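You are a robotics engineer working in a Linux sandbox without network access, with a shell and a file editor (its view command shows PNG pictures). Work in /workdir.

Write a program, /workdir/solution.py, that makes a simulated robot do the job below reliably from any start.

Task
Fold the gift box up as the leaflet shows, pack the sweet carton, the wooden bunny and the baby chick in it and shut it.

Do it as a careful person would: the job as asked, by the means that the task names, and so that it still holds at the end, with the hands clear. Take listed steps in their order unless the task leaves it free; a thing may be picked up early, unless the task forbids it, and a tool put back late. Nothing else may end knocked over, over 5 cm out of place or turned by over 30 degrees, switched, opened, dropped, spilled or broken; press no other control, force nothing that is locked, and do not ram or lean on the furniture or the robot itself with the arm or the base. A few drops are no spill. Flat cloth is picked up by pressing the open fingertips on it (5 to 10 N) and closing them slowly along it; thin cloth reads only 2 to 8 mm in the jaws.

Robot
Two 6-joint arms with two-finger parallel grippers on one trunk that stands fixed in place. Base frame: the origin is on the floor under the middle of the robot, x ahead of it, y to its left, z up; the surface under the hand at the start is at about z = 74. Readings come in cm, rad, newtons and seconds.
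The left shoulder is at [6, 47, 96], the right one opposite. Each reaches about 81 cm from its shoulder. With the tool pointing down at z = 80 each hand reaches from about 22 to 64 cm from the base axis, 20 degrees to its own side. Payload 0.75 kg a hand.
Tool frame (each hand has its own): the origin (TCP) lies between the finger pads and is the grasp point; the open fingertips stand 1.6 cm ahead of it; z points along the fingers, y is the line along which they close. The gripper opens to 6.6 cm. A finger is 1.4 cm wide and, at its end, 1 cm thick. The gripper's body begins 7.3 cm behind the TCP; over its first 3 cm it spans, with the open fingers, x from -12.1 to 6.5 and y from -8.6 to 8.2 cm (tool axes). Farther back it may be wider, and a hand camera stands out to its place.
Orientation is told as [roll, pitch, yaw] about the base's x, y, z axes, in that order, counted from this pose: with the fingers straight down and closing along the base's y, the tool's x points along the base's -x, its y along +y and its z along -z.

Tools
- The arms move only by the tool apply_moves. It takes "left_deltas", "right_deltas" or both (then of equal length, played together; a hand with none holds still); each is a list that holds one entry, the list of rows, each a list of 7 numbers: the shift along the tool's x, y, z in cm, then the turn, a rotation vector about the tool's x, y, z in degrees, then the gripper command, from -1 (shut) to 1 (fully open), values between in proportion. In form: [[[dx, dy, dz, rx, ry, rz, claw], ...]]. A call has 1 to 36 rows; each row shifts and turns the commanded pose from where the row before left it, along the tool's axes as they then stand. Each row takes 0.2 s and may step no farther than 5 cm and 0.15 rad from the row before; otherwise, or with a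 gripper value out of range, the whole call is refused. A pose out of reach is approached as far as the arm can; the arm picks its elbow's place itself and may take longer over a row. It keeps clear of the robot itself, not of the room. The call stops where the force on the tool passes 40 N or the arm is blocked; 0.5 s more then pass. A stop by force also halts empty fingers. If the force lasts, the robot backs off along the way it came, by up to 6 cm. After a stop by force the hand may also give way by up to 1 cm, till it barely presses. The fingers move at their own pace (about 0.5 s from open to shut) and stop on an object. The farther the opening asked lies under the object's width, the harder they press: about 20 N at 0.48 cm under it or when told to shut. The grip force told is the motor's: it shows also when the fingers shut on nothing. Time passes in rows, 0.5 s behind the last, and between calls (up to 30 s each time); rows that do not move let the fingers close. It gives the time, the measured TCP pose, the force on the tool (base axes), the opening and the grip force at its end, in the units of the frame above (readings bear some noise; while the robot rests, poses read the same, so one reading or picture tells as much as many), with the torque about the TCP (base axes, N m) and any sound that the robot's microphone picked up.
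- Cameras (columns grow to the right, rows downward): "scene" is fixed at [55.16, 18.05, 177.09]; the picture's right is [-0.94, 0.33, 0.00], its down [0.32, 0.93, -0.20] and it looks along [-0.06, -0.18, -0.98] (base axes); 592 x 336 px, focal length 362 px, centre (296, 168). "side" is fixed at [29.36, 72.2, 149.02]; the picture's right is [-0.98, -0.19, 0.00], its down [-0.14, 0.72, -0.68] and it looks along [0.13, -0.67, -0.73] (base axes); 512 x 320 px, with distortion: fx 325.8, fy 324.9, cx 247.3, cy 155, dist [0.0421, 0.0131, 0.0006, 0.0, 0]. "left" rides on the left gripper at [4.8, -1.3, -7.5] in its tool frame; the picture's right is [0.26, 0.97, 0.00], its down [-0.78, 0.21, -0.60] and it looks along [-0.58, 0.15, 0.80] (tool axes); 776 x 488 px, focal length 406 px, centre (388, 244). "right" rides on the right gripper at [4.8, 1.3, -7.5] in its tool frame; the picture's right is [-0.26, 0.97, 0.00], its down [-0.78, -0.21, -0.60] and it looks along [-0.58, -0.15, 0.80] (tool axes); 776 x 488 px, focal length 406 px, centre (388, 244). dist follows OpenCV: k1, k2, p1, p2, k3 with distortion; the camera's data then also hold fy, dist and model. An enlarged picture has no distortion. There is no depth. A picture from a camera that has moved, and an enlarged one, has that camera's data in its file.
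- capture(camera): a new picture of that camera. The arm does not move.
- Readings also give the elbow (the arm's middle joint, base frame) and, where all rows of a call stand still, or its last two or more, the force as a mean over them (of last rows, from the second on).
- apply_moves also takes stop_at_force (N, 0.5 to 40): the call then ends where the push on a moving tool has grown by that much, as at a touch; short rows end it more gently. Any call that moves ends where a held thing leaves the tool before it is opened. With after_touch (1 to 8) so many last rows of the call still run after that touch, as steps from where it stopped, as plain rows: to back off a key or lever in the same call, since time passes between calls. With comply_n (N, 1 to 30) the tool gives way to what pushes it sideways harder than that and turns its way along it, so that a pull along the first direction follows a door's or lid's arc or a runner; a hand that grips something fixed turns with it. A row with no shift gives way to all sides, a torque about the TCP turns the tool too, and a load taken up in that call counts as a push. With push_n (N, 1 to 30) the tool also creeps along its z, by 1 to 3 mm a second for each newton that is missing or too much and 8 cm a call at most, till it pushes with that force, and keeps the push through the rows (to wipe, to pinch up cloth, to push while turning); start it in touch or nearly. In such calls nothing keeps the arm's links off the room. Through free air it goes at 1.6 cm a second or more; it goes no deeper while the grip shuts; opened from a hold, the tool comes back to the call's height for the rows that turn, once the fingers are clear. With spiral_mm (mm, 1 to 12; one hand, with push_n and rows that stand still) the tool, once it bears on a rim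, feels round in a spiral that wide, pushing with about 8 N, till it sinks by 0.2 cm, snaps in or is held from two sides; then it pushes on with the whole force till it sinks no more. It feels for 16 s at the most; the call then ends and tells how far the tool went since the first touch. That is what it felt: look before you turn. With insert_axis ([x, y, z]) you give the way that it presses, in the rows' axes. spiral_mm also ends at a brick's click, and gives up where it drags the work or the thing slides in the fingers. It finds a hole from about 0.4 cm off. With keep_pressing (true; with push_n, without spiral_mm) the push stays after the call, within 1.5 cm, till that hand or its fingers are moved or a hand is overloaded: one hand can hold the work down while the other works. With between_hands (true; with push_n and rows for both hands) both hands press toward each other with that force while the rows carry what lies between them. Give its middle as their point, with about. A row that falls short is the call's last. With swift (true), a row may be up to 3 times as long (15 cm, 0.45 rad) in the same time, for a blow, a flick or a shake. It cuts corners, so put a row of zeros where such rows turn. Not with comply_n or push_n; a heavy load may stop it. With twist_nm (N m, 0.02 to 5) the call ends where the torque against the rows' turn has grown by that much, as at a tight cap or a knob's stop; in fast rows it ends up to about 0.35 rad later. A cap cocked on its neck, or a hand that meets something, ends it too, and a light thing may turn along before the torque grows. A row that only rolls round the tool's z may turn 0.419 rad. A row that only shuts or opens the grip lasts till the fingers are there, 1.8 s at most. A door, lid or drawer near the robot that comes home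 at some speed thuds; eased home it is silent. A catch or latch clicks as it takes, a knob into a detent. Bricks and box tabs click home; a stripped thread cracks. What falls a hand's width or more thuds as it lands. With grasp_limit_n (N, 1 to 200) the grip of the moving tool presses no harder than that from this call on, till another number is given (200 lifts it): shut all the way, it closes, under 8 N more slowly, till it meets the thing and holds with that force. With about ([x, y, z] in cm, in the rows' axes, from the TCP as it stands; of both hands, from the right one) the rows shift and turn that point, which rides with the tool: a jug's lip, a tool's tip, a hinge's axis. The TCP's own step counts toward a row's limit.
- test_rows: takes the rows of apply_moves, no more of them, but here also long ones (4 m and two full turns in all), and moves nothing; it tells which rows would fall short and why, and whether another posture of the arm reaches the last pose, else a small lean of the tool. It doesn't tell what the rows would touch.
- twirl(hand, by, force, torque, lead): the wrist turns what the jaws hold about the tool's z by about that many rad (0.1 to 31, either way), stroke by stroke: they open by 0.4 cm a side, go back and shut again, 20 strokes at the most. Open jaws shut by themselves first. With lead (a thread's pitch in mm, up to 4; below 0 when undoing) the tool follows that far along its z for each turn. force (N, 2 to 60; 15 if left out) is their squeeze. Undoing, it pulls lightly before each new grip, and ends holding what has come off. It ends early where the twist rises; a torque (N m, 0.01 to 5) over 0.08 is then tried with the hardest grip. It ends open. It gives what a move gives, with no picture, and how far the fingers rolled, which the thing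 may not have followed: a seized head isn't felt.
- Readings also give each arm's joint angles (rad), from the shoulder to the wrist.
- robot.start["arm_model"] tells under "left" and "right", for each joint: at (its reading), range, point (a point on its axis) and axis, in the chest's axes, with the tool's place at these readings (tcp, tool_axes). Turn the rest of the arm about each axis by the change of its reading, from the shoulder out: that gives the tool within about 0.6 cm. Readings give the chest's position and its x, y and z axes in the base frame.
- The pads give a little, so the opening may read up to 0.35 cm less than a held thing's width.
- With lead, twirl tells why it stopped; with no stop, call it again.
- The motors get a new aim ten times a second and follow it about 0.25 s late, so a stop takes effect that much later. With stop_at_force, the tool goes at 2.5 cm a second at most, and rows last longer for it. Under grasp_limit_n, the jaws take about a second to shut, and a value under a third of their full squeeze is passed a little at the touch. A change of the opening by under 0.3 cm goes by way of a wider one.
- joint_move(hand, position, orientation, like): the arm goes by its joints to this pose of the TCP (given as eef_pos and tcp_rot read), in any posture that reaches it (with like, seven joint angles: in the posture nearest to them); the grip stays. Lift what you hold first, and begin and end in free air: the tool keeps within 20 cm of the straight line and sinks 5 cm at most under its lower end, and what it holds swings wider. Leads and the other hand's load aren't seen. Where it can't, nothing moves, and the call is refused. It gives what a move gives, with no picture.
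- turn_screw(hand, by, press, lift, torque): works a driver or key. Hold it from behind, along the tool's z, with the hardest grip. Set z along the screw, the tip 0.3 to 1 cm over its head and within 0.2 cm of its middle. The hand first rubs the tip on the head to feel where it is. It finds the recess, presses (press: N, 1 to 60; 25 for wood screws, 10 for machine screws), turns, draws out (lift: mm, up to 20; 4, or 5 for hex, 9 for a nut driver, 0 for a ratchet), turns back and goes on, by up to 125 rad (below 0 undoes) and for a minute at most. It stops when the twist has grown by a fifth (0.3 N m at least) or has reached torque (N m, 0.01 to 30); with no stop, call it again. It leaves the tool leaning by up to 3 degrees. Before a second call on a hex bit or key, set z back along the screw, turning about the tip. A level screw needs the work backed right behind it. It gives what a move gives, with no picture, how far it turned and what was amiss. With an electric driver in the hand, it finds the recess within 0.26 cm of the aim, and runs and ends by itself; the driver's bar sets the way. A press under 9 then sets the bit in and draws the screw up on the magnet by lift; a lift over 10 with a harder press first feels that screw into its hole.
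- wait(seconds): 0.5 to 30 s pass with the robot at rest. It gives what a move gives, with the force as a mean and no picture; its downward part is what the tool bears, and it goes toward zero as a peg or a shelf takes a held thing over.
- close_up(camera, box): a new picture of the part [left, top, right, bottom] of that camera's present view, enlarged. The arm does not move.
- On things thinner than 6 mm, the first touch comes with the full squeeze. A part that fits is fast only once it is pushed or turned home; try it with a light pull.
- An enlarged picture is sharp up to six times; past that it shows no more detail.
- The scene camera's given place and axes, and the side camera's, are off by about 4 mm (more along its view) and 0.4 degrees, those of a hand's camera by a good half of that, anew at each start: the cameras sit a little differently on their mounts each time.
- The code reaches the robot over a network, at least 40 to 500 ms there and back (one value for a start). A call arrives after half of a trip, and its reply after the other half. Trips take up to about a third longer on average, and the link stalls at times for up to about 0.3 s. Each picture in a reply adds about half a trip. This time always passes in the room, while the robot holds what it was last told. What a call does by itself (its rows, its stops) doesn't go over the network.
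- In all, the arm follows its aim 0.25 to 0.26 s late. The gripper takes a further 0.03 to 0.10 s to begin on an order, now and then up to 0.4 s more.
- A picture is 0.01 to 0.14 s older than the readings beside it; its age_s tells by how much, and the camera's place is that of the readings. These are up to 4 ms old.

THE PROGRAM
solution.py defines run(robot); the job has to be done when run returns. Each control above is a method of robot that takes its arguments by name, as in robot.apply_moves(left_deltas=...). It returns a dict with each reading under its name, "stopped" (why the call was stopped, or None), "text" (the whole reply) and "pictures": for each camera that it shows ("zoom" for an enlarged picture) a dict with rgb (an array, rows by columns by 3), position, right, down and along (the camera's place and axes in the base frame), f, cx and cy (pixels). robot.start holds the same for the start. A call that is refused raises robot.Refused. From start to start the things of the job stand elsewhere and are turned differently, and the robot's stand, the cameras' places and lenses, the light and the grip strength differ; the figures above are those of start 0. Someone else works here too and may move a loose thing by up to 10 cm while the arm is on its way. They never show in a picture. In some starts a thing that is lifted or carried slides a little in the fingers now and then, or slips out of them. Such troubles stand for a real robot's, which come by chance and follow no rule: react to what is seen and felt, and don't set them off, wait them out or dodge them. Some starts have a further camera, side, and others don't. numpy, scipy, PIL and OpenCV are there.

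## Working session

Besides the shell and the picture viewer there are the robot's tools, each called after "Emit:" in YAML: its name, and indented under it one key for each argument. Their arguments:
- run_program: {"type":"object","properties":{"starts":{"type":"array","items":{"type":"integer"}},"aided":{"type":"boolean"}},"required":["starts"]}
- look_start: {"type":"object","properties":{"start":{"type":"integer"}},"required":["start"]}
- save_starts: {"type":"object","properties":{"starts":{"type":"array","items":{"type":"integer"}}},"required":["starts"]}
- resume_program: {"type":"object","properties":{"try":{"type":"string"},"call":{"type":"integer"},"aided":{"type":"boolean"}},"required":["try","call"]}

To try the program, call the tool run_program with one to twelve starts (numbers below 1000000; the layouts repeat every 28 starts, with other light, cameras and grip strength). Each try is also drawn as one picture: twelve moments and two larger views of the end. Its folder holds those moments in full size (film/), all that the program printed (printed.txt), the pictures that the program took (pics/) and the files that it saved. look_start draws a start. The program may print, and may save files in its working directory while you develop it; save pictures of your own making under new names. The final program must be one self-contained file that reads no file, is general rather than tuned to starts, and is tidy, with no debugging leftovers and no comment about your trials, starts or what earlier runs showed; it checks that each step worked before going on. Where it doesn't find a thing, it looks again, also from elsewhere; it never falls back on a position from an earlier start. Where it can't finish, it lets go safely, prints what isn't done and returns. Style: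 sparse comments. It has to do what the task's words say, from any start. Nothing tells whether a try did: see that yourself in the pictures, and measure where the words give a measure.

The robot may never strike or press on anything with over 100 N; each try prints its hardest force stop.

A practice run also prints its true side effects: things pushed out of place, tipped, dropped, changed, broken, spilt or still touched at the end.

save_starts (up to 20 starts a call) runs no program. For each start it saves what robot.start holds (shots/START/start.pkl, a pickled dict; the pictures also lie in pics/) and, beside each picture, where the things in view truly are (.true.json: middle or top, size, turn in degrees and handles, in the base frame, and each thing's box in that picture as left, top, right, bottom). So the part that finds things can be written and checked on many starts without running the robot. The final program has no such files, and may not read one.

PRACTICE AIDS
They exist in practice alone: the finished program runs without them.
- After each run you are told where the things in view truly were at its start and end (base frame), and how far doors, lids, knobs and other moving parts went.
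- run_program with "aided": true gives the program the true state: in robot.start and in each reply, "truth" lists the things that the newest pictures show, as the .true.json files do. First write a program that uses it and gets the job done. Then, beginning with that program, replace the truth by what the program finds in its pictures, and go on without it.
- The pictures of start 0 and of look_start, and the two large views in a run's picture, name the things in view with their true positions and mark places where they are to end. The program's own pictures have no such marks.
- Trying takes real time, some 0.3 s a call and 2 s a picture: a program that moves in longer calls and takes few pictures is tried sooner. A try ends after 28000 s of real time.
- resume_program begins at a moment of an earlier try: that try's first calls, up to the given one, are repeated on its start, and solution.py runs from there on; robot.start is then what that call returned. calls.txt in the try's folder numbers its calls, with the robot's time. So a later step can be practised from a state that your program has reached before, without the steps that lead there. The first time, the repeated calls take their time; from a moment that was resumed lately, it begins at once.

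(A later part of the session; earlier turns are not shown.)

```bash
cd /workdir; for s in 1 1017 1024 1025 1015; do echo "== $s"; cut -c1-230 runs/077_start$s/log.txt | sed 's/ cpu[0-9]*//'; done
```

```text
== 1
cal [ 31.9  12.8 -11.8] [ 32.3  12.7 -12. ] ['bunny', 'carton', 'chick']
42 87s 2m lift the back wall: l+0.9 -> box(31.9 12.8 -12) l0.9 -> Ba14 Li-2 box(32.1 12.7 -14)
66 140s 3m raise the back wall: l-0.2 l+-0.3 r+0.1 -> Li-0 Tu2 RW-2 r0.1 -> Ba44 box(32.4 12.8 -12)
86 197s 5m raise the back wall: l+1.0 -> LFE2 RW1 l1.0 -> Ba79 Li2 Tu-0 RFE2
106 251s 7m move the box for the front wall: l2.6 -> Tu-2 box(41.5 12.0 -12)
118 290s 8m lift the front wall: l+1.0 ->  l1.4 -> Fr55 Ba77
150 348s 9m fold the back: l+1.1 -> LFE0 l1.0 -> Ba86 Li7
171 402s 11m fold the front: l1.0 [SHORT 174 ["left hand out of reach, approached as far as the arm can: row 6 (row 6: the arm would meet the robot's body; short by 0.3 cm and 0.0 rad)"] ] FAILED the left hand fell short -> 
184 435s 12m fold the front: l+0.9 ->  l0.9 -> Fr87 LFE-1 LO2 RFE-1 box(41.9 12.1 -14)
203 481s 13m move the box for the right side: l2.7 -> Li5 LFE9 LT-2 box(41.0 10.1 -4) !q0.84@215 LFE 9.2/-0.9 
215 518s 14m fold the left back ear: l+0.8 -> Fr89 Ba84 LFE7 RFE1 RBE0 l0.9 -> Fr91 Ba79 LFE1 LBE85
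234 564s 15m fold the left front ear: l0.7 -> LFE89 LI-2
244 598s 16m fold the right back ear: r+1.0 -> Ba77 RFE-3 box(41.3 10.2 -3) r1.0 -> Ba74 RBE89
266 648s 18m fold the right front ear: r1.0 -> LFE87 RFE86 RI-2
278 689s 20m square the back wall: r0.6 -> Ba87 RO2 RT-2
290 725s 21m lift the right side: r1.9 -> RT3 RI22
306 755s 22m raise the right side: r1.9 -> RBE91 RO41 RT12 RI29
316 780s 23m crease the right side: r0.9 -> RBE93 RO50 RT44 RI44
333 821s 25m roll the right side in: r0.4 -> RFE90 RBE90 RO90 RT88 RI92
352 870s 27m move the box for the rest: l2.7 -> box(36.5 3.2 8)
364 908s 28m lift the left side: l+2.0 -> box(36.8 3.3 8) l2.2 -> LT4 LI22
390 953s 29m raise the left side: l1.3 -> LO39 LT15 LI35
400 977s 30m crease the left side: l0.9 -> Li3 LO51 LT52 LI46
416 1017s 32m roll the left side in: l0.6 [STOP 423 stopped in row 3 (left hand): the held thing left the tool; the comman] -> Ba88 LFE90 LBE90 LO90 LT88 LI92 box(36.5 3.0 9) {1 pics bu(-2.3 -27.1|-2.0 -28.4 t0) }
433 1076s 34m pack the carton: r0.4 l-16.3 aim [-0. -0.  0.] -> box(36.1 2.3 11) {2 pics bu(-3.0 -26.5|-2.7 -27.8 t0) ca(0.4 -3.5|0.3 -3.4 t0) }
458 1132s 35m pack the bunny: r0.8 aim [-0.   0.2  0. ] -> RW-1 box(36.1 2.0 12) {2 pics bu(-0.3 1.4|1.1 1.5 t0) ca(0.4 -3.5|0.4 -3.4 t0) }
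480 1183s 36m pack the chick: r0.1 l-12.8 FAILED the chick has moved ->  {2 pics bu(-0.3 1.4|1.1 1.5 t0) ca(0.4 -3.5|0.4 -3.4 t0) }
496 1215s 37m pack the chick: r0.1 l-18.6 aim [ 0.1 -0.2  0. ] -> box(35.8 2.7 10) {1 pics bu(-0.1 -0.1|1.2 0.1 t0) ca(0.5 -3.8|0.4 -3.8 t0) ch(0.2 3.9|0.3 3.7 t0) }
517 1267s 38m fold the left wing: l+0.8 -> Tu-3 l0.9 -> LW89
537 1313s 39m fold the right wing: r+1.4 ->  r1.4 -> RW94 box(35.3 2.4 10)
556 1363s 41m fold the tuck: r+1.2 ->  r2.1 -> Li5 Tu57
578 1411s 42m shut the lid: r1.3 -> Li94 Tu96 box(34.3 2.1 12) !q0.84@596 Tu 95.6/83.8 
DONE
598 1462s
== 1017
cal [ 36.  11. -17.] [ 35.7  10.9 -17. ] ['chick', 'carton', 'bunny']
42 78s 2m lift the back wall: l+0.7 -> box(36.0 11.1 -17) l0.8 -> Li-2
66 128s 3m lift the back wall: l0.6 -> Ba4 box(36.2 10.9 -19)
81 161s 4m lift the back wall: l0.6 -> Ba14 Tu2
95 192s 5m raise the back wall: l-0.6 l+-0.6 r+0.2 -> LBE2 LO2 r0.2 -> Ba45 Li1 box(36.7 11.0 -17)
115 244s 7m raise the back wall: l+0.6 ->  l0.7 -> Ba81 Li-1 Tu-33 LBE-0 box(36.4 11.2 -17)
135 297s 8m move the box for the front wall: l0.8 -> Ba78 RFE2 box(41.1 11.3 -13)
147 330s 9m lift the front wall: l+1.0 ->  l1.4 -> Fr56 RW2
178 381s 11m fold the back: l+1.2 ->  l1.2 -> Ba86 Li10 Tu-24
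199 427s 12m fold the front: l0.8 -> Fr84 LFE-2 LT-2 RFE-1 box(42.2 10.9 -16)
210 463s 13m move the box for the right side: l2.3 -> Fr92 Li8 Tu-25 LFE1 box(41.8 9.9 -4) !q0.85@222 Fr 91.9/82.3 
222 497s 13m fold the left back ear: l+0.7 -> Ba83 box(42.2 10.1 -4) l0.8 -> Fr90 Ba79 LBE86 RFE3
241 542s 15m fold the left front ear: l0.7 -> LFE89
251 573s 16m fold the right back ear: r+1.0 -> Ba77 RFE-0 box(42.1 9.7 -5) r1.0 -> Ba74 RBE89
272 618s 18m fold the right front ear: r0.9 -> LBE84 LI-2 RFE89
284 657s 19m square the back wall: r0.6 -> Ba87 LO3
296 690s 21m lift the right side: r1.9 -> LFE87 RT4 RI24
310 716s 22m raise the right side: r1.9 -> RO40 RT13 RI33
320 738s 23m crease the right side: r1.0 -> Ba86 RO50 RT45 RI46
334 773s 24m roll the right side in: r0.4 -> RO90 RT88 RI92
350 813s 25m move the box for the rest: l2.4 -> Tu-28 LFE89 LBE86 RW-0 box(38.1 2.3 8)
362 847s 26m lift the left side: l+1.7 ->  l2.3 -> LO2 LT4 LI25
385 885s 28m raise the left side: l0.9 -> LO37 LT14 LI32 box(38.4 2.4 8)
395 908s 28m crease the left side: l1.0 -> LO51 LT51 LI44
413 946s 30m roll the left side in: l0.7 -> Ba92 LBE90 LO90 LT88 LI92 {2 pics }
429 1002s 32m pack the carton: r0.4 l-22.5 !q0.63@441  aim [-0.  -0.3  0. ] -> box(38.3 2.1 10) {2 pics ca(0.1 -3.5|0.1 -3.5 t0) bu(5.7 -34.8|7.0 -35.2 t0) }
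454 1049s 33m pack the bunny: r0.4 l-34.7 aim [-0.1 -0.2 -0. ] -> box(39.1 1.7 8) {2 pics ca(0.1 -3.6|0.0 -3.6 t0) bu(-1.0 1.5|0.8 1.6 t0) }
475 1096s 34m pack the chick: r0.1 l-49.1 !q0.68@483  aim [ 0.1 -0.3  0. ] -> box(39.1 2.2 7) {1 pics ch(0.6 4.2|0.7 4.3 t0) ca(0.1 -3.8|0.0 -3.9 t0) bu(-0.8 0.7|0.9 0.9 t0) }
498 1147s 35m fold the left wing: l+0.8 ->  l0.8 -> LW90
518 1190s 37m fold the right wing: r+1.5 -> Tu-30 r1.5 -> RW91
537 1237s 38m fold the tuck: r+0.9 ->  r2.1 -> Li10 Tu55
557 1281s 39m shut the lid: r1.2 -> Fr93 Li90 Tu89 box(38.6 2.2 8)
DONE
576 1326s
== 1024
cal [ 34.    7.5 -24.1] [ 33.9   8.1 -23. ] ['bunny', 'carton', 'chick']
96 182s 4m lift the back wall: l+0.4 r+0.1 -> Li-2 LO2 box(34.0 7.6 -24) l0.4 -> Ba2 Li-3 RBE-2
121 233s 6m lift the back wall: l0.4 [STOP 126 stopped in row 5 (right hand): the force on the tool passed its limit ] FAILED stopped in row 5 (right hand): the force on the tool passed its limit at 40 N (the readings are fr
135 263s 7m lift the back wall: l+0.4 r+0.2 -> Fr0 l0.4 -> Ba6 Tu2
160 310s 8m lift the back wall: l0.4 -> Ba15 box(34.0 7.4 -26)
176 343s 9m raise the back wall: l-0.6 l+-0.6 r+1.1 ->  r1.1 -> Ba45 Li1 LI2 box(34.6 7.7 -21)
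196 394s 11m raise the back wall: l+0.5 r+1.1 ->  r1.0 -> Ba79 LFE2
216 443s 12m move the box for the front wall: l2.3 -> Tu-0 RFE-2 box(42.0 8.1 -12)
228 480s 13m lift the front wall: l+0.9 ->  l0.9 -> Fr56 Ba77 RT-2 RI-0
259 529s 14m fold the back: l+1.1 -> Tu-2 LBE-2 l1.2 -> Ba86 Li9 Tu-0
280 578s 16m fold the front: l1.5 -> Fr89 LT-4 LI-0 RFE4 box(42.4 8.2 -13)
292 615s 17m move the box for the right side: l2.7 -> Li8 box(42.1 8.2 -4) !q0.62@304 Fr 90.4/83.4  -> Tu1 LFE3 LW3 LT-7 LI-2 RFE-3 RO3 !q0.63@309 Fr 90.3/83.4 LV -9.3/0.0 
309 651s 18m fold the left back ear: l+0.6 -> Ba84 LW1 LT-5 LI-1 box(42.4 8.1 -4) l0.8 -> Ba78 Li6 LFE5 LBE86
329 699s 20m fold the left front ear: l0.9 -> LFE88
339 730s 21m fold the right back ear: r+1.1 -> Ba75 LO3 RFE-0 r1.0 -> LBE84 RBE90
360 775s 22m fold the right front ear: r0.9 -> Ba74 RFE88
372 814s 24m square the back wall: r1.0 -> Ba86 LFE87
384 847s 25m lift the right side: r1.9 -> RO1 RT2 RI25
399 873s 26m raise the right side: r1.9 -> RO42 RT12 RI30
409 895s 27m crease the right side: r0.9 -> RO50 RT44 RI41
426 931s 28m roll the right side in: r0.4 -> LFE85 RFE90 RO90 RT88 RI92
447 977s 30m move the box for the rest: l2.7 -> LFE88 box(38.0 2.5 8)
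459 1012s 31m lift the left side: l+2.0 -> LT-4 box(38.6 2.6 8) !q0.72@468 x 38.6/38.3  l2.3 -> LW3 LT5 LI21
482 1050s 32m raise the left side: l0.9 -> LFE91 LBE88 LW5 LO39 LT18 LI29 !q0.74@492 x 38.7/38.4 
492 1073s 33m crease the left side: l1.1 -> LO48 LT42 LI47 RW2 box(38.7 2.9 8)
507 1108s 34m roll the left side in: l0.7 -> Fr96 Li11 LBE90 LO90 LT88 LI92 box(38.1 2.8 8) !q0.49@523 Fr 95.9/89.4  -> LW1 RW0 !q0.46@529 x 38.0/38.4 Fr 96.0/89.4  -> Fr91 Ba90 Li6 box(38.5 2.7 8) {1 pics bu(7.4 -43.3|7.3 -
541 1172s 37m pack the carton: r0.4 l-41.5 FAILED the carton has moved -> Fr94 Tu-0 {1 pics bu(7.2 -43.4|7.2 -41.9 t0) }
557 1197s 37m pack the carton: r0.2 l-45.6 aim [-0.2 -0.2  0. ] -> box(38.4 2.4 9) {2 pics bu(6.8 -43.1|6.7 -41.7 t0) ca(0.6 -3.4|0.7 -3.4 t0) }
578 1243s 38m pack the bunny: r0.3 l-49.3 aim [-0.  -0.1  0. ] -> box(38.7 1.6 9) {2 pics bu(-0.3 0.6|1.6 0.4 t0) ca(1.0 -5.0|1.0 -5.0 t0) }
597 1293s 39m pack the chick: r0.1 l-56.6 !q0.59@603  aim [-0.  -0.7 -0. ] -> box(39.0 2.3 9) {1 pics bu(-18.0 -1.9|1.4 -0.5 t0) ca(1.1 -5.6|1.1 -5.7 t0) ch(0.3 4.4|0.7 4.2 t0) }
618 1341s 40m pack the bunny: r0.4 l0.3 !q0.63@624  FAILED the bunny has moved -> Tu4 !q0.66@630  ->  !q0.68@635  {1 pics bu(-17.7 -1.2|1.5 -0.4 t0) ca(1.1 -5.5|1.2 -5.6 t0) ch(0.4 4.4|0.7 4.3 t0) }
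635 1363s 41m pack the bunny: r0.3 l0.2 !q0.62@642 Fr 95.7/89.4  FAILED the bunny has moved -> Fr97 Tu0 !q0.68@648 Fr 96.9/89.4  -> Fr91 {1 pics bu(-17.7 -1.3|1.5 -0.4 t0) ca(1.1 -5.5|1.2 -5.6 t0) ch(0.4 4.4|0.7 4.3 t0) }
653 1388s 41m pack the bunny: r0.5 l0.3 !q0.64@659  FAILED the bunny has moved ->  {1 pics bu(-17.7 -1.2|1.4 -0.4 t0) ca(1.1 -5.5|1.1 -5.6 t0) ch(0.4 4.4|0.7 4.3 t0) }
665 1408s 42m pack the bunny: r0.6 l0.3 !q0.64@673  FAILED the bunny has moved -> Tu3 {1 pics bu(-17.7 -1.2|1.4 -0.4 t0) ca(1.1 -5.5|1.2 -5.6 t0) ch(0.4 4.4|0.7 4.3 t0) }
679 1431s 42m pack the bunny: r0.4 l0.3 !q0.63@687  FAILED the bunny has moved -> Tu0 {1 pics bu(-17.7 -1.2|1.4 -0.4 t0) ca(1.1 -5.5|1.2 -5.6 t0) ch(0.4 4.4|0.7 4.3 t0) }
693 1453s 43m pack the bunny: r0.4 l0.3 !q0.65@701  FAILED the bunny has moved -> Tu4 {1 pics bu(-17.7 -1.2|1.4 -0.4 t0) ca(1.1 -5.5|1.1 -5.6 t0) ch(0.3 4.4|0.7 4.3 t0) }
707 1476s 43m pack the bunny: r0.5 l0.3 !q0.64@713  FAILED the bunny has moved -> Tu-0 {1 pics bu(-17.7 -1.2|1.4 -0.4 t0) ca(1.1 -5.5|1.2 -5.6 t0) ch(0.4 4.4|0.7 4.3 t0) }
719 1497s 44m pack the bunny: r0.4 l0.2 !q0.63@724  FAILED the bunny has moved -> Fr94 {1 pics bu(-17.7 -1.2|1.5 -0.4 t0) ca(1.1 -5.5|1.2 -5.6 t0) ch(0.4 4.4|0.7 4.3 t0) }
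730 1517s 44m pack the bunny:
END could not pack the bunny
732 1517s
== 1025
cal [32.5  5.5 19.6] [32.6  5.6 20. ] ['bunny', 'chick', 'carton']
42 78s 2m lift the back wall: l+1.9 -> box(32.5 5.5 20) l2.0 -> Fr2 Ba6 LO2 RBE2
64 123s 3m lift the back wall: l2.0 -> Ba14 LT-2 box(32.8 5.4 18)
80 153s 4m raise the back wall: l-0.7 l+1.0 -> Tu-2 LI-2 RFE2 l1.0 -> Ba44 Tu1 box(33.2 5.5 16)
100 200s 6m raise the back wall: l+1.3 ->  l1.3 -> Ba79 RBE-1
120 249s 7m move the box for the front wall: l2.7 -> box(41.7 7.2 -0)
132 286s 8m lift the front wall: l+1.1 -> RI2 l1.1 -> Fr54 Ba77 box(41.9 7.3 -2)
167 345s 10m fold the back: l+1.8 ->  l2.0 -> Ba86 Li8
188 394s 11m fold the front: l1.1 -> Fr85 RFE-0 box(42.5 7.2 -3)
199 430s 12m fold the left back ear: l+0.7 -> Fr90 Ba84 Li7 LFE-2 LI-0 l0.9 -> Ba79 LFE4 LBE87
220 479s 14m fold the left front ear: l0.7 -> LFE91
230 511s 15m fold the right back ear: r+1.0 -> Ba76 LBE84 RFE-2 r1.0 -> Ba75 RBE90
251 556s 16m fold the right front ear: r0.9 -> LFE88 RFE90 RO2 RT-2 RI0
263 596s 18m square the back wall: r1.0 -> Ba86
275 629s 19m lift the right side: r1.9 -> RT3 RI22 box(42.8 7.5 -3)
288 653s 20m raise the right side: r1.9 -> RO40 RT13 RI30
298 676s 21m crease the right side: r0.9 -> LFE87 LBE85 RO50 RT43 RI45
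312 711s 23m roll the right side in: r0.4 -> RO90 RT88 RI92
331 754s 24m move the box for the rest: l2.7 -> LFE89 box(38.2 2.1 8)
343 789s 25m lift the left side: l+2.0 ->  l2.3 -> LT3 LI22
365 826s 26m raise the left side: l0.9 -> LO36 LT12 LI37 box(38.4 2.0 8)
375 848s 27m crease the left side: l0.8 -> LO51 LT48 LI48
391 885s 29m roll the left side in: l0.4 -> Ba92 LBE90 LO90 LT88 LI92 RW-2 {2 pics bu(-4.0 -32.6|-4.2 -34.0 t0) }
410 945s 31m pack the carton: r0.1 l-32.9 aim [ 0.2 -0.2  0. ] -> box(38.3 1.6 10) {7 pics bu(-4.6 -31.9|-4.9 -33.3 t0) ca(0.3 -3.6|0.2 -3.5 t0) }
435 1013s 32m pack the bunny: r0.2 l-24.2 aim [ 0.1 -0.1  0. ] -> RW0 box(38.9 1.0 7) {8 pics bu(-10.2 14.7|0.9 2.0 t0) ca(0.3 -3.7|0.2 -3.6 t0) }
461 1076s 34m pack the bunny: r0.0 l0.2 FAILED the bunny has moved ->  {8 pics bu(-0.5 1.9|0.9 1.9 t0) ca(0.3 -3.7|0.2 -3.6 t0) }
482 1118s 35m pack the chick: r0.0 l-20.7 aim [ 0.1 -0.4  0. ] -> box(38.8 1.3 6) {8 pics bu(-10.9 14.5|0.9 1.1 t0) ch(0.9 3.9|0.9 4.3 t0) ca(0.3 -3.9|0.2 -3.8 t0) }
509 1188s 36m pack the bunny: r-0.0 l0.2 FAILED the bunny has moved ->  {8 pics bu(-0.5 1.0|0.8 1.1 t0) ch(0.9 3.9|0.9 4.3 t0) ca(0.3 -3.9|0.2 -3.9 t0) }
528 1229s 37m fold the left wing: l+0.8 ->  l1.1 -> LW91
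555 1272s 38m fold the right wing: r+1.5 ->  r1.5 -> RW93
574 1318s 40m fold the tuck: r+0.9 ->  r2.0 -> Tu56
596 1362s 41m shut the lid: r1.1 -> Li92 Tu92 LW87 box(38.1 1.1 7)
DONE
615 1406s
== 1015
cal [37.5 15.8 -7.8] [37.9 15.8 -8. ] ['chick', 'carton', 'bunny']
42 83s 2m lift the back wall: l+0.8 -> box(37.5 15.8 -8) l0.8 -> Ba9 Li-3 RBE2 box(37.8 15.6 -10)
67 135s 3m raise the back wall: l0.0 l+0.0 r+-2.0 -> Tu2 LO2 RO2 l0.2 -> Ba45 Li0 box(38.2 15.5 -13)
88 193s 5m raise the back wall: l+0.8 -> RO-0 l0.9 -> Ba79 Tu0 LT-2 RFE2 RBE-0
108 248s 7m move the box for the front wall: l2.6 -> Tu-1 box(41.6 12.0 -12)
120 285s 8m lift the front wall: l+1.0 ->  l1.3 -> Fr55 Ba77 RO1
151 340s 9m fold the back: l+1.1 ->  l1.1 -> Ba87 Li9 LBE-2
172 390s 10m fold the front: l1.1 -> Fr89 LFE3 box(41.9 11.9 -14)
184 430s 12m move the box for the right side: l2.7 -> Fr92 Li6 box(41.0 10.2 -4) !q0.76@196 Fr 91.9/84.2 
196 466s 12m fold the left back ear: l+0.8 -> Fr89 Ba83 box(41.4 10.3 -4) l0.9 -> Ba79 LBE85
216 512s 14m fold the left front ear: l0.9 -> LFE88
226 545s 15m fold the right back ear: r+1.0 -> Ba77 RFE5 r1.0 -> Fr91 Ba74 LI-2 RBE87 box(41.3 10.0 -4)
247 593s 17m fold the right front ear: r0.9 -> RFE88
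258 631s 18m square the back wall: r0.6 -> Ba87
270 667s 20m lift the right side: r1.9 -> RBE86 RT3 RI23
283 693s 21m raise the right side: r1.9 -> RO41 RT13 RI32 box(41.6 10.1 -4)
293 717s 22m crease the right side: r1.0 -> RO50 RT43 RI43
311 759s 23m roll the right side in: r0.4 -> LO3 RFE90 RBE90 RO90 RT88 RI92
327 801s 25m move the box for the rest: l2.7 -> Tu-4 LT-3 box(37.8 2.3 8)
339 838s 26m lift the left side: l+2.0 ->  l2.3 -> LO2 LT3 LI24
362 880s 27m raise the left side: l1.2 -> LO37 LT15 LI33 box(38.1 2.3 8)
372 904s 28m crease the left side: l0.9 -> LO50 LT50 LI47
388 943s 30m roll the left side in: l0.6 -> LFE90 LBE90 LO90 LT88 LI92 box(38.0 2.7 9) {1 pics bu(4.9 -34.8|5.4 -33.6 t0) }
405 1001s 31m pack the carton: r0.4 l-23.7 aim [-0.  -0.1  0. ] -> box(37.8 2.0 11) {2 pics ca(0.6 -3.2|0.7 -3.2 t0) bu(4.0 -34.3|4.5 -33.0 t0) }
430 1050s 32m pack the bunny: r0.8 aim [ 0.  -0.3  0. ] -> box(37.9 1.1 11) {2 pics ca(0.5 -3.2|0.7 -3.2 t0) bu(-0.1 1.7|1.6 1.7 t0) }
452 1105s 34m pack the chick: r0.1 l-41.2 aim [ 0.3 -0.4  0. ] -> box(38.1 1.8 10) {1 pics ch(0.6 5.6|0.9 5.9 t128) ca(0.4 -3.4|0.5 -3.4 t0) bu(-0.1 0.5|1.4 0.5 t0) }
472 1161s 35m fold the left wing: l+0.9 ->  l0.8 -> LW88
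492 1206s 36m fold the right wing: r+1.4 ->  r1.4 -> LW86 RW94
511 1257s 38m fold the tuck: r+0.9 -> Fr90 r2.1 -> Tu55
533 1303s 39m shut the lid: r1.0 -> Li93 Tu88 box(37.5 1.0 10)
DONE
553 1352s
```

```bash
cd /workdir && for s in 1014 1016 1022 1003 1019 1000 1006; do echo "== $s"; cut -c1-260 runs/077_start$s/log.txt | sed 's/ cpu[0-9]*//'; done
```

```text
== 1014
cal [25.4  3.6 -3.4] [26.1  3.2 -4. ] ['chick', 'carton', 'bunny']
42 86s 10m lift the back wall: l+1.6 -> box(25.4 3.6 -3) l1.6 -> Ba4 Li-4 LW-2 LO2
66 137s 14m lift the back wall: l1.3 -> Ba11 LT-2 RBE2 box(25.5 3.5 -5)
82 170s 18m raise the back wall: l-2.2 l+-2.0 r+-0.8 -> Li-1 Tu2 LW1 RBE0 r0.9 -> Fr2 Ba30 Li18 Tu-0 LFE2 LW-12
102 230s 25m raise the back wall: r-0.9 l+-1.2 r+-0.9 -> RO2 r1.0 -> Ba27 Tu2 RT-2 box(25.1 3.3 -7)
123 295s 32m raise the back wall: r-1.0 l+-1.8 r+-0.8 -> Ba23 r0.9 -> Ba27 Li20 LT0 RI-2
144 356s 38m raise the back wall: r-0.8 l+-1.2 r+-0.6 ->  r1.0 -> Ba29
165 418s 43m raise the back wall: r-0.6 l+-1.4 r+-0.5 -> LO-0 RFE-2 r1.0 -> 
185 477s 50m raise the back wall: r-0.5 l+-1.4 r+-0.0 -> RT-3 r1.2 -> 
END real time is up
205 540s
== 1016
cal [ 26.1   2.8 -19.7] [ 25.9   2.6 -20. ] ['chick', 'bunny', 'carton']
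42 89s 10m lift the back wall: l+0.7 -> box(26.1 2.8 -20) l0.8 -> Ba2 Li-3 Tu2
67 146s 15m lift the back wall: l0.7 -> 
81 180s 20m lift the back wall: l0.7 -> 
95 213s 23m lift the back wall: l0.7 -> 
109 247s 27m lift the back wall: l0.7 -> box(26.1 2.8 -22)
122 280s 31m lift the back wall: l0.6 -> 
135 312s 34m lift the back wall: l0.6 -> 
149 346s 38m lift the back wall: l0.6 -> RO2
164 381s 41m lift the back wall: l0.6 -> LW-2
180 416s 44m lift the back wall:
END could not lift the back wall
180 416s
== 1022
cal [ 29.    5.3 -21.5] [ 28.5   5.3 -22. ] ['chick', 'bunny', 'carton']
42 83s 2m lift the back wall: l+0.7 -> box(29.0 5.4 -21) l0.9 -> Tu2
67 136s 5m lift the back wall: l0.7 -> Ba2 Li-3 LFE2
83 170s 10m lift the back wall: l0.7 -> 
99 205s 13m lift the back wall: l0.7 -> box(29.0 5.3 -23)
113 238s 17m lift the back wall: l0.7 [STOP 120 stopped in row 5 (right hand): the force on the tool passed its limit ] FAILED stopped in row 5 (right hand): the force on the tool passed its limit at 40 N (the readings are from after the stop); the comma
129 271s 22m lift the back wall: l+0.7 -> LT-2 l0.8 -> 
155 320s 27m lift the back wall: l0.7 [STOP 164 stopped in row 2 (right hand): the force on the tool passed its limit ] FAILED stopped in row 2 (right hand): the force on the tool passed its limit at 40 N (the readings are from after the stop); the comma
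173 355s 31m lift the back wall: l+0.6 ->  l0.8 -> 
199 405s 36m lift the back wall: l0.6 -> Ba4 RI2
216 440s 40m lift the back wall:
END could not lift the back wall
216 440s
== 1003
cal [36.7 17.1  7.8] [37.1 17.2  8. ] ['bunny', 'chick', 'carton']
42 75s 2m lift the back wall: l+0.9 -> box(36.7 17.2 8) l1.7 -> LO2 box(37.0 17.1 6)
65 120s 3m lift the back wall: l1.3 -> Ba2 Tu2 LT-2 LI-2 box(37.3 16.8 3)
81 150s 4m lift the back wall: l1.2 -> 
95 179s 5m lift the back wall: l1.0 -> box(37.8 16.5 -0)
109 207s 6m lift the back wall: l1.0 -> box(38.1 16.3 -3)
123 236s 7m lift the back wall: l1.0 -> 
139 267s 8m lift the back wall: l1.0 -> Tu3 box(38.5 15.9 -6)
154 297s 9m lift the back wall: l1.0 -> Li-2 box(38.9 15.5 -10)
170 328s 10m lift the back wall: l0.8 -> RBE2 RO2
187 361s 11m lift the back wall:
END could not lift the back wall
187 361s
== 1019
cal [31.1 10.3 -8.4] [31.2  9.9 -9. ] ['carton', 'chick', 'bunny']
42 77s 9m lift the back wall: l+0.9 -> box(31.1 10.3 -9) l0.9 -> Ba13 Li-4 Tu2 box(31.3 10.2 -11)
66 128s 13m raise the back wall: l-0.7 l+-0.1 r+0.1 -> LO2 RO2 r0.2 -> Ba43 Li2 box(31.7 10.3 -7)
86 181s 20m raise the back wall: l+1.0 -> Tu1 LW2 RW2 l0.9 -> Ba78 RFE2
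106 229s 25m move the box for the front wall: l2.7 -> Tu-2 box(41.7 10.9 -8)
118 265s 29m lift the front wall: l+0.9 ->  l0.9 -> Fr53 Ba77
147 314s 34m fold the back: l+1.3 ->  l1.5 -> Ba86 Li8
168 365s 39m fold the front: l0.8 -> Fr85 LW-0
180 403s 42m move the box for the right side: l2.7 -> Li6 LBE-2 RFE-1 box(37.9 12.0 8)
192 439s 45m fold the left back ear: l+0.7 -> Fr91 Ba83 Li4 RFE1 RT-2 l0.9 -> Ba79 LFE-2 LBE86
211 481s 52m fold the left front ear: l0.7 -> Li6 LFE89
END real time is up
222 513s
== 1000
cal [26.7 13.3 -9.8] [ 25.9  13.3 -10. ] ['carton', 'bunny', 'chick']
42 80s 9m lift the back wall: l+0.9 -> box(26.7 13.3 -10) l2.0 -> Ba15 Li-3 LFE2 LO2 box(26.9 13.2 -12)
65 132s 14m raise the back wall: l-2.2 l+-1.1 r+-0.2 -> RO2 r0.4 -> Ba45 Li1 LW-2 box(27.3 13.2 -9)
86 191s 21m raise the back wall: l+-1.4 r+1.1 -> Tu-2 LO-0 r1.1 -> Ba80
106 245s 26m move the box for the front wall: l2.7 -> box(41.6 12.2 -4)
118 284s 30m lift the front wall: l+0.5 r+0.7 ->  r0.7 -> Fr49 Ba77 Tu-4
151 348s 37m fold the back: l+1.4 -> box(41.8 12.1 -2) l1.2 -> Ba87 Li8 RO0
171 393s 41m fold the front: l1.0 -> Fr86 Tu-2 LFE5 LBE-2 LW-4 LO2 RBE-2 box(42.2 12.0 -3)
182 430s 44m move the box for the right side: l2.7 -> LFE8 box(35.9 13.1 -5)
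194 468s 49m fold the left back ear: l+0.9 -> Fr88 Ba83 Li6 RFE2 box(35.5 13.3 -3) l0.9 -> Fr91 Ba78 LFE2 LBE87 RBE0
END real time is up
214 512s
== 1006
cal [ 32.7  20.6 -10.7] [ 33.   20.3 -11. ] ['bunny', 'chick', 'carton']
42 75s 2m lift the back wall: l+0.8 -> box(32.7 20.7 -11) l1.5 -> Ba9 Tu2 RFE2 RO2 box(33.0 20.7 -13)
67 124s 3m raise the back wall: l-1.3 l+0.3 r+-1.5 [SHORT 73 ["right hand out of reach, approached as far as the arm can: row 5 (row 5: the arm would meet the robot's body; short by 1.3 cm and 0.017 rad)"] ] FAILED the right hand fell short [SHORT 75 ["r
84 162s 4m lift the back wall: l+0.9 -> Fr0 Ba12 LFE1 RBE2 RO5 !q0.96@95 RFE 20.2/1.3  l1.8 -> Ba17 box(33.4 20.6 -16) !q0.95@112 RFE 20.2/1.2 
112 209s 6m raise the back wall: l-1.4 l+-0.8 r+-1.9 [SHORT 118 ["right hand out of reach, approached as far as the arm can: row 3 (row 3: the arm would meet the robot's body; short by 1.0 cm and 0.017 rad)"] ] FAILED the right hand fell short -> Fr28 Ba
134 246s 7m lift the back wall: l+0.8 -> Fr-1 Ba17 LFE2 RO3 !q0.93@143 RFE 24.0/1.2  l1.5 -> box(34.0 20.9 -19) !q0.93@158 RFE 24.0/1.2 
158 297s 8m raise the back wall: l-0.3 l+-0.8 r+-1.1 [SHORT 164 ["right hand out of reach, approached as far as the arm can: row 3 (row 3: the arm would meet the robot's body; short by 0.3 cm and 0.0 rad)"] ] FAILED the right hand fell short -> Fr30 Ba1 
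180 333s 10m lift the back wall: l+0.7 -> Fr-2 Ba17 LFE3 RO0 !q0.95@191 RFE 23.1/1.1  l1.4 -> LW-2 box(34.5 20.9 -23) !q0.93@207 RFE 23.1/1.1 
207 387s 11m raise the back wall: l-0.8 l+-0.7 r+-0.9 [SHORT 216 ["right hand out of reach, approached as far as the arm can: row 5 (row 5: the arm would meet the robot's body; short by 0.6 cm and 0.017 rad)"] ] FAILED the right hand fell short [SHORT 21
235 428s 12m lift the back wall: l+0.5 r+-23.4 -> Fr-2 Ba18 LFE2 !q0.94@244 RFE 29.0/1.1  l1.2 -> Tu0 RW2 box(35.1 20.4 -27) !q0.94@258 RFE 29.0/1.0 
258 480s 14m raise the back wall: l-1.3 l+-0.8 r+-0.4 -> Fr0 LFE1 RW1 !q0.90@268 RFE 28.6/1.0  r-0.4 -> Ba43 Li1 LW1 LO-0 RFE3
278 534s 15m raise the back wall: l+-0.7 r+1.0 -> LFE-1 LI2 RT-1 r1.0 -> Ba78 LFE1 LT0
298 586s 17m move the box for the front wall: l2.2 -> Tu-2 box(41.1 14.2 3)
310 623s 17m lift the front wall: l+0.5 r+0.4 -> LT-2 l0.5 -> Fr54 LI-0 RFE0
343 685s 20m fold the back: l+1.3 -> LO2 l2.0 -> Ba86 Li8 LBE-2
364 734s 21m fold the front: l1.0 -> Fr85 LFE-2 LT-3 box(41.5 14.3 2)
375 768s 22m move the box for the right side: l2.7 -> Tu-4 box(32.8 14.2 -4)
387 806s 23m fold the left back ear: l+0.7 -> Fr95 Ba83 Li6 LFE7 box(32.5 14.2 -4) l0.8 -> Ba80 LBE85
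407 852s 24m fold the left front ear: l0.7 -> Fr92 LFE88 LI-2
417 883s 25m fold the right back ear: r+1.0 -> Fr96 Ba79 Tu-2 LFE82 box(33.0 14.2 -4) !q0.84@428 Fr 96.5/88.6  r1.1 -> Ba76 RFE3 RBE88 !q0.87@438 Fr 96.8/88.7 
438 929s 27m fold the right front ear: r0.8 -> Fr90 RFE87 box(32.7 14.3 -4)
450 969s 28m square the back wall: r0.1 r+0.1 -> Ba75 LFE83 LBE83 r0.0 -> Ba86 RFE71 box(33.0 14.2 -4)
471 1013s 30m fold the right front ear: r0.1 -> RFE101
483 1055s 32m lift the right side: r2.0 -> Fr92 RT5 RI25
496 1080s 33m raise the right side: r1.7 -> RO42 RT12 RI32
506 1103s 34m crease the right side: r0.8 -> LFE85 RO50 RT46 RI45 !q0.82@521 RFE 100.4/91.4 
521 1140s 35m roll the right side in: r0.2 [SHORT 532 ["right hand out of reach, approached as far as the arm can: row 5 (row 5: the arm would meet the robot's body; short by 0.6 cm and 0.0 rad)"] ] FAILED the right hand fell short -> LO4 RFE85 RO87 RT1
543 1192s 37m click the right side home: r+1.3 -> LFE87 box(33.5 14.2 -4) r1.4 -> Fr90 RBE87 RT94 RI86
561 1223s 38m click the right side home: r1.4 -> RO85
570 1241s 39m move the box for the rest: l2.7 -> RO87 box(32.7 6.0 8)
582 1276s 39m lift the left side: l+1.6 -> LT-5 l1.7 -> LT-3 LI-6 RT92
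605 1313s 40m lift the left side: l1.6 -> 
621 1340s 41m lift the left side: l1.6 -> LT-1
637 1367s 42m lift the left side: l1.6 -> LI-8
652 1393s 43m lift the left side: l1.6 -> 
668 1419s 44m lift the left side: l1.6 -> RO89
684 1446s 45m lift the left side: l1.6 -> 
700 1473s 46m lift the left side: l1.6 -> 
716 1500s 47m lift the left side: l1.6 -> 
730 1525s 49m lift the left side:
END could not lift the left side
730 1525s
```

```bash
cd /workdir; ls; wc -l m_*.py dev.py
```

```text
__pycache__
c1.py
cal1.pkl
dev.py
e1.py
ed.py
ex1.py
f1.py
f1.txt
f2.txt
fake.py
g1.py
g2.py
g3.py
idx.pkl
idx.py
lay.py
lg
lib0.py
m_box.py
m_cal.py
m_core.py
m_job.py
m_motion.py
m_plan.py
m_room.py
m_task.py
m_track.py
m_vision.py
mk
off.py
old
pics
runs
sheet.py
shots
snap
solution.py
st.py
start0
t1.py
t2.py
t3.py
t_gift.py
t_survey.py
tc.py
tune.py
tv.pkl
tv.py
tw.py
v
vw.py
wb.py
wb2.py
wb3.py
why.py
   144 m_box.py
   214 m_cal.py
   173 m_core.py
   243 m_job.py
   190 m_motion.py
   114 m_plan.py
    86 m_room.py
   492 m_task.py
   239 m_track.py
   266 m_vision.py
   135 dev.py
  2296 total
```

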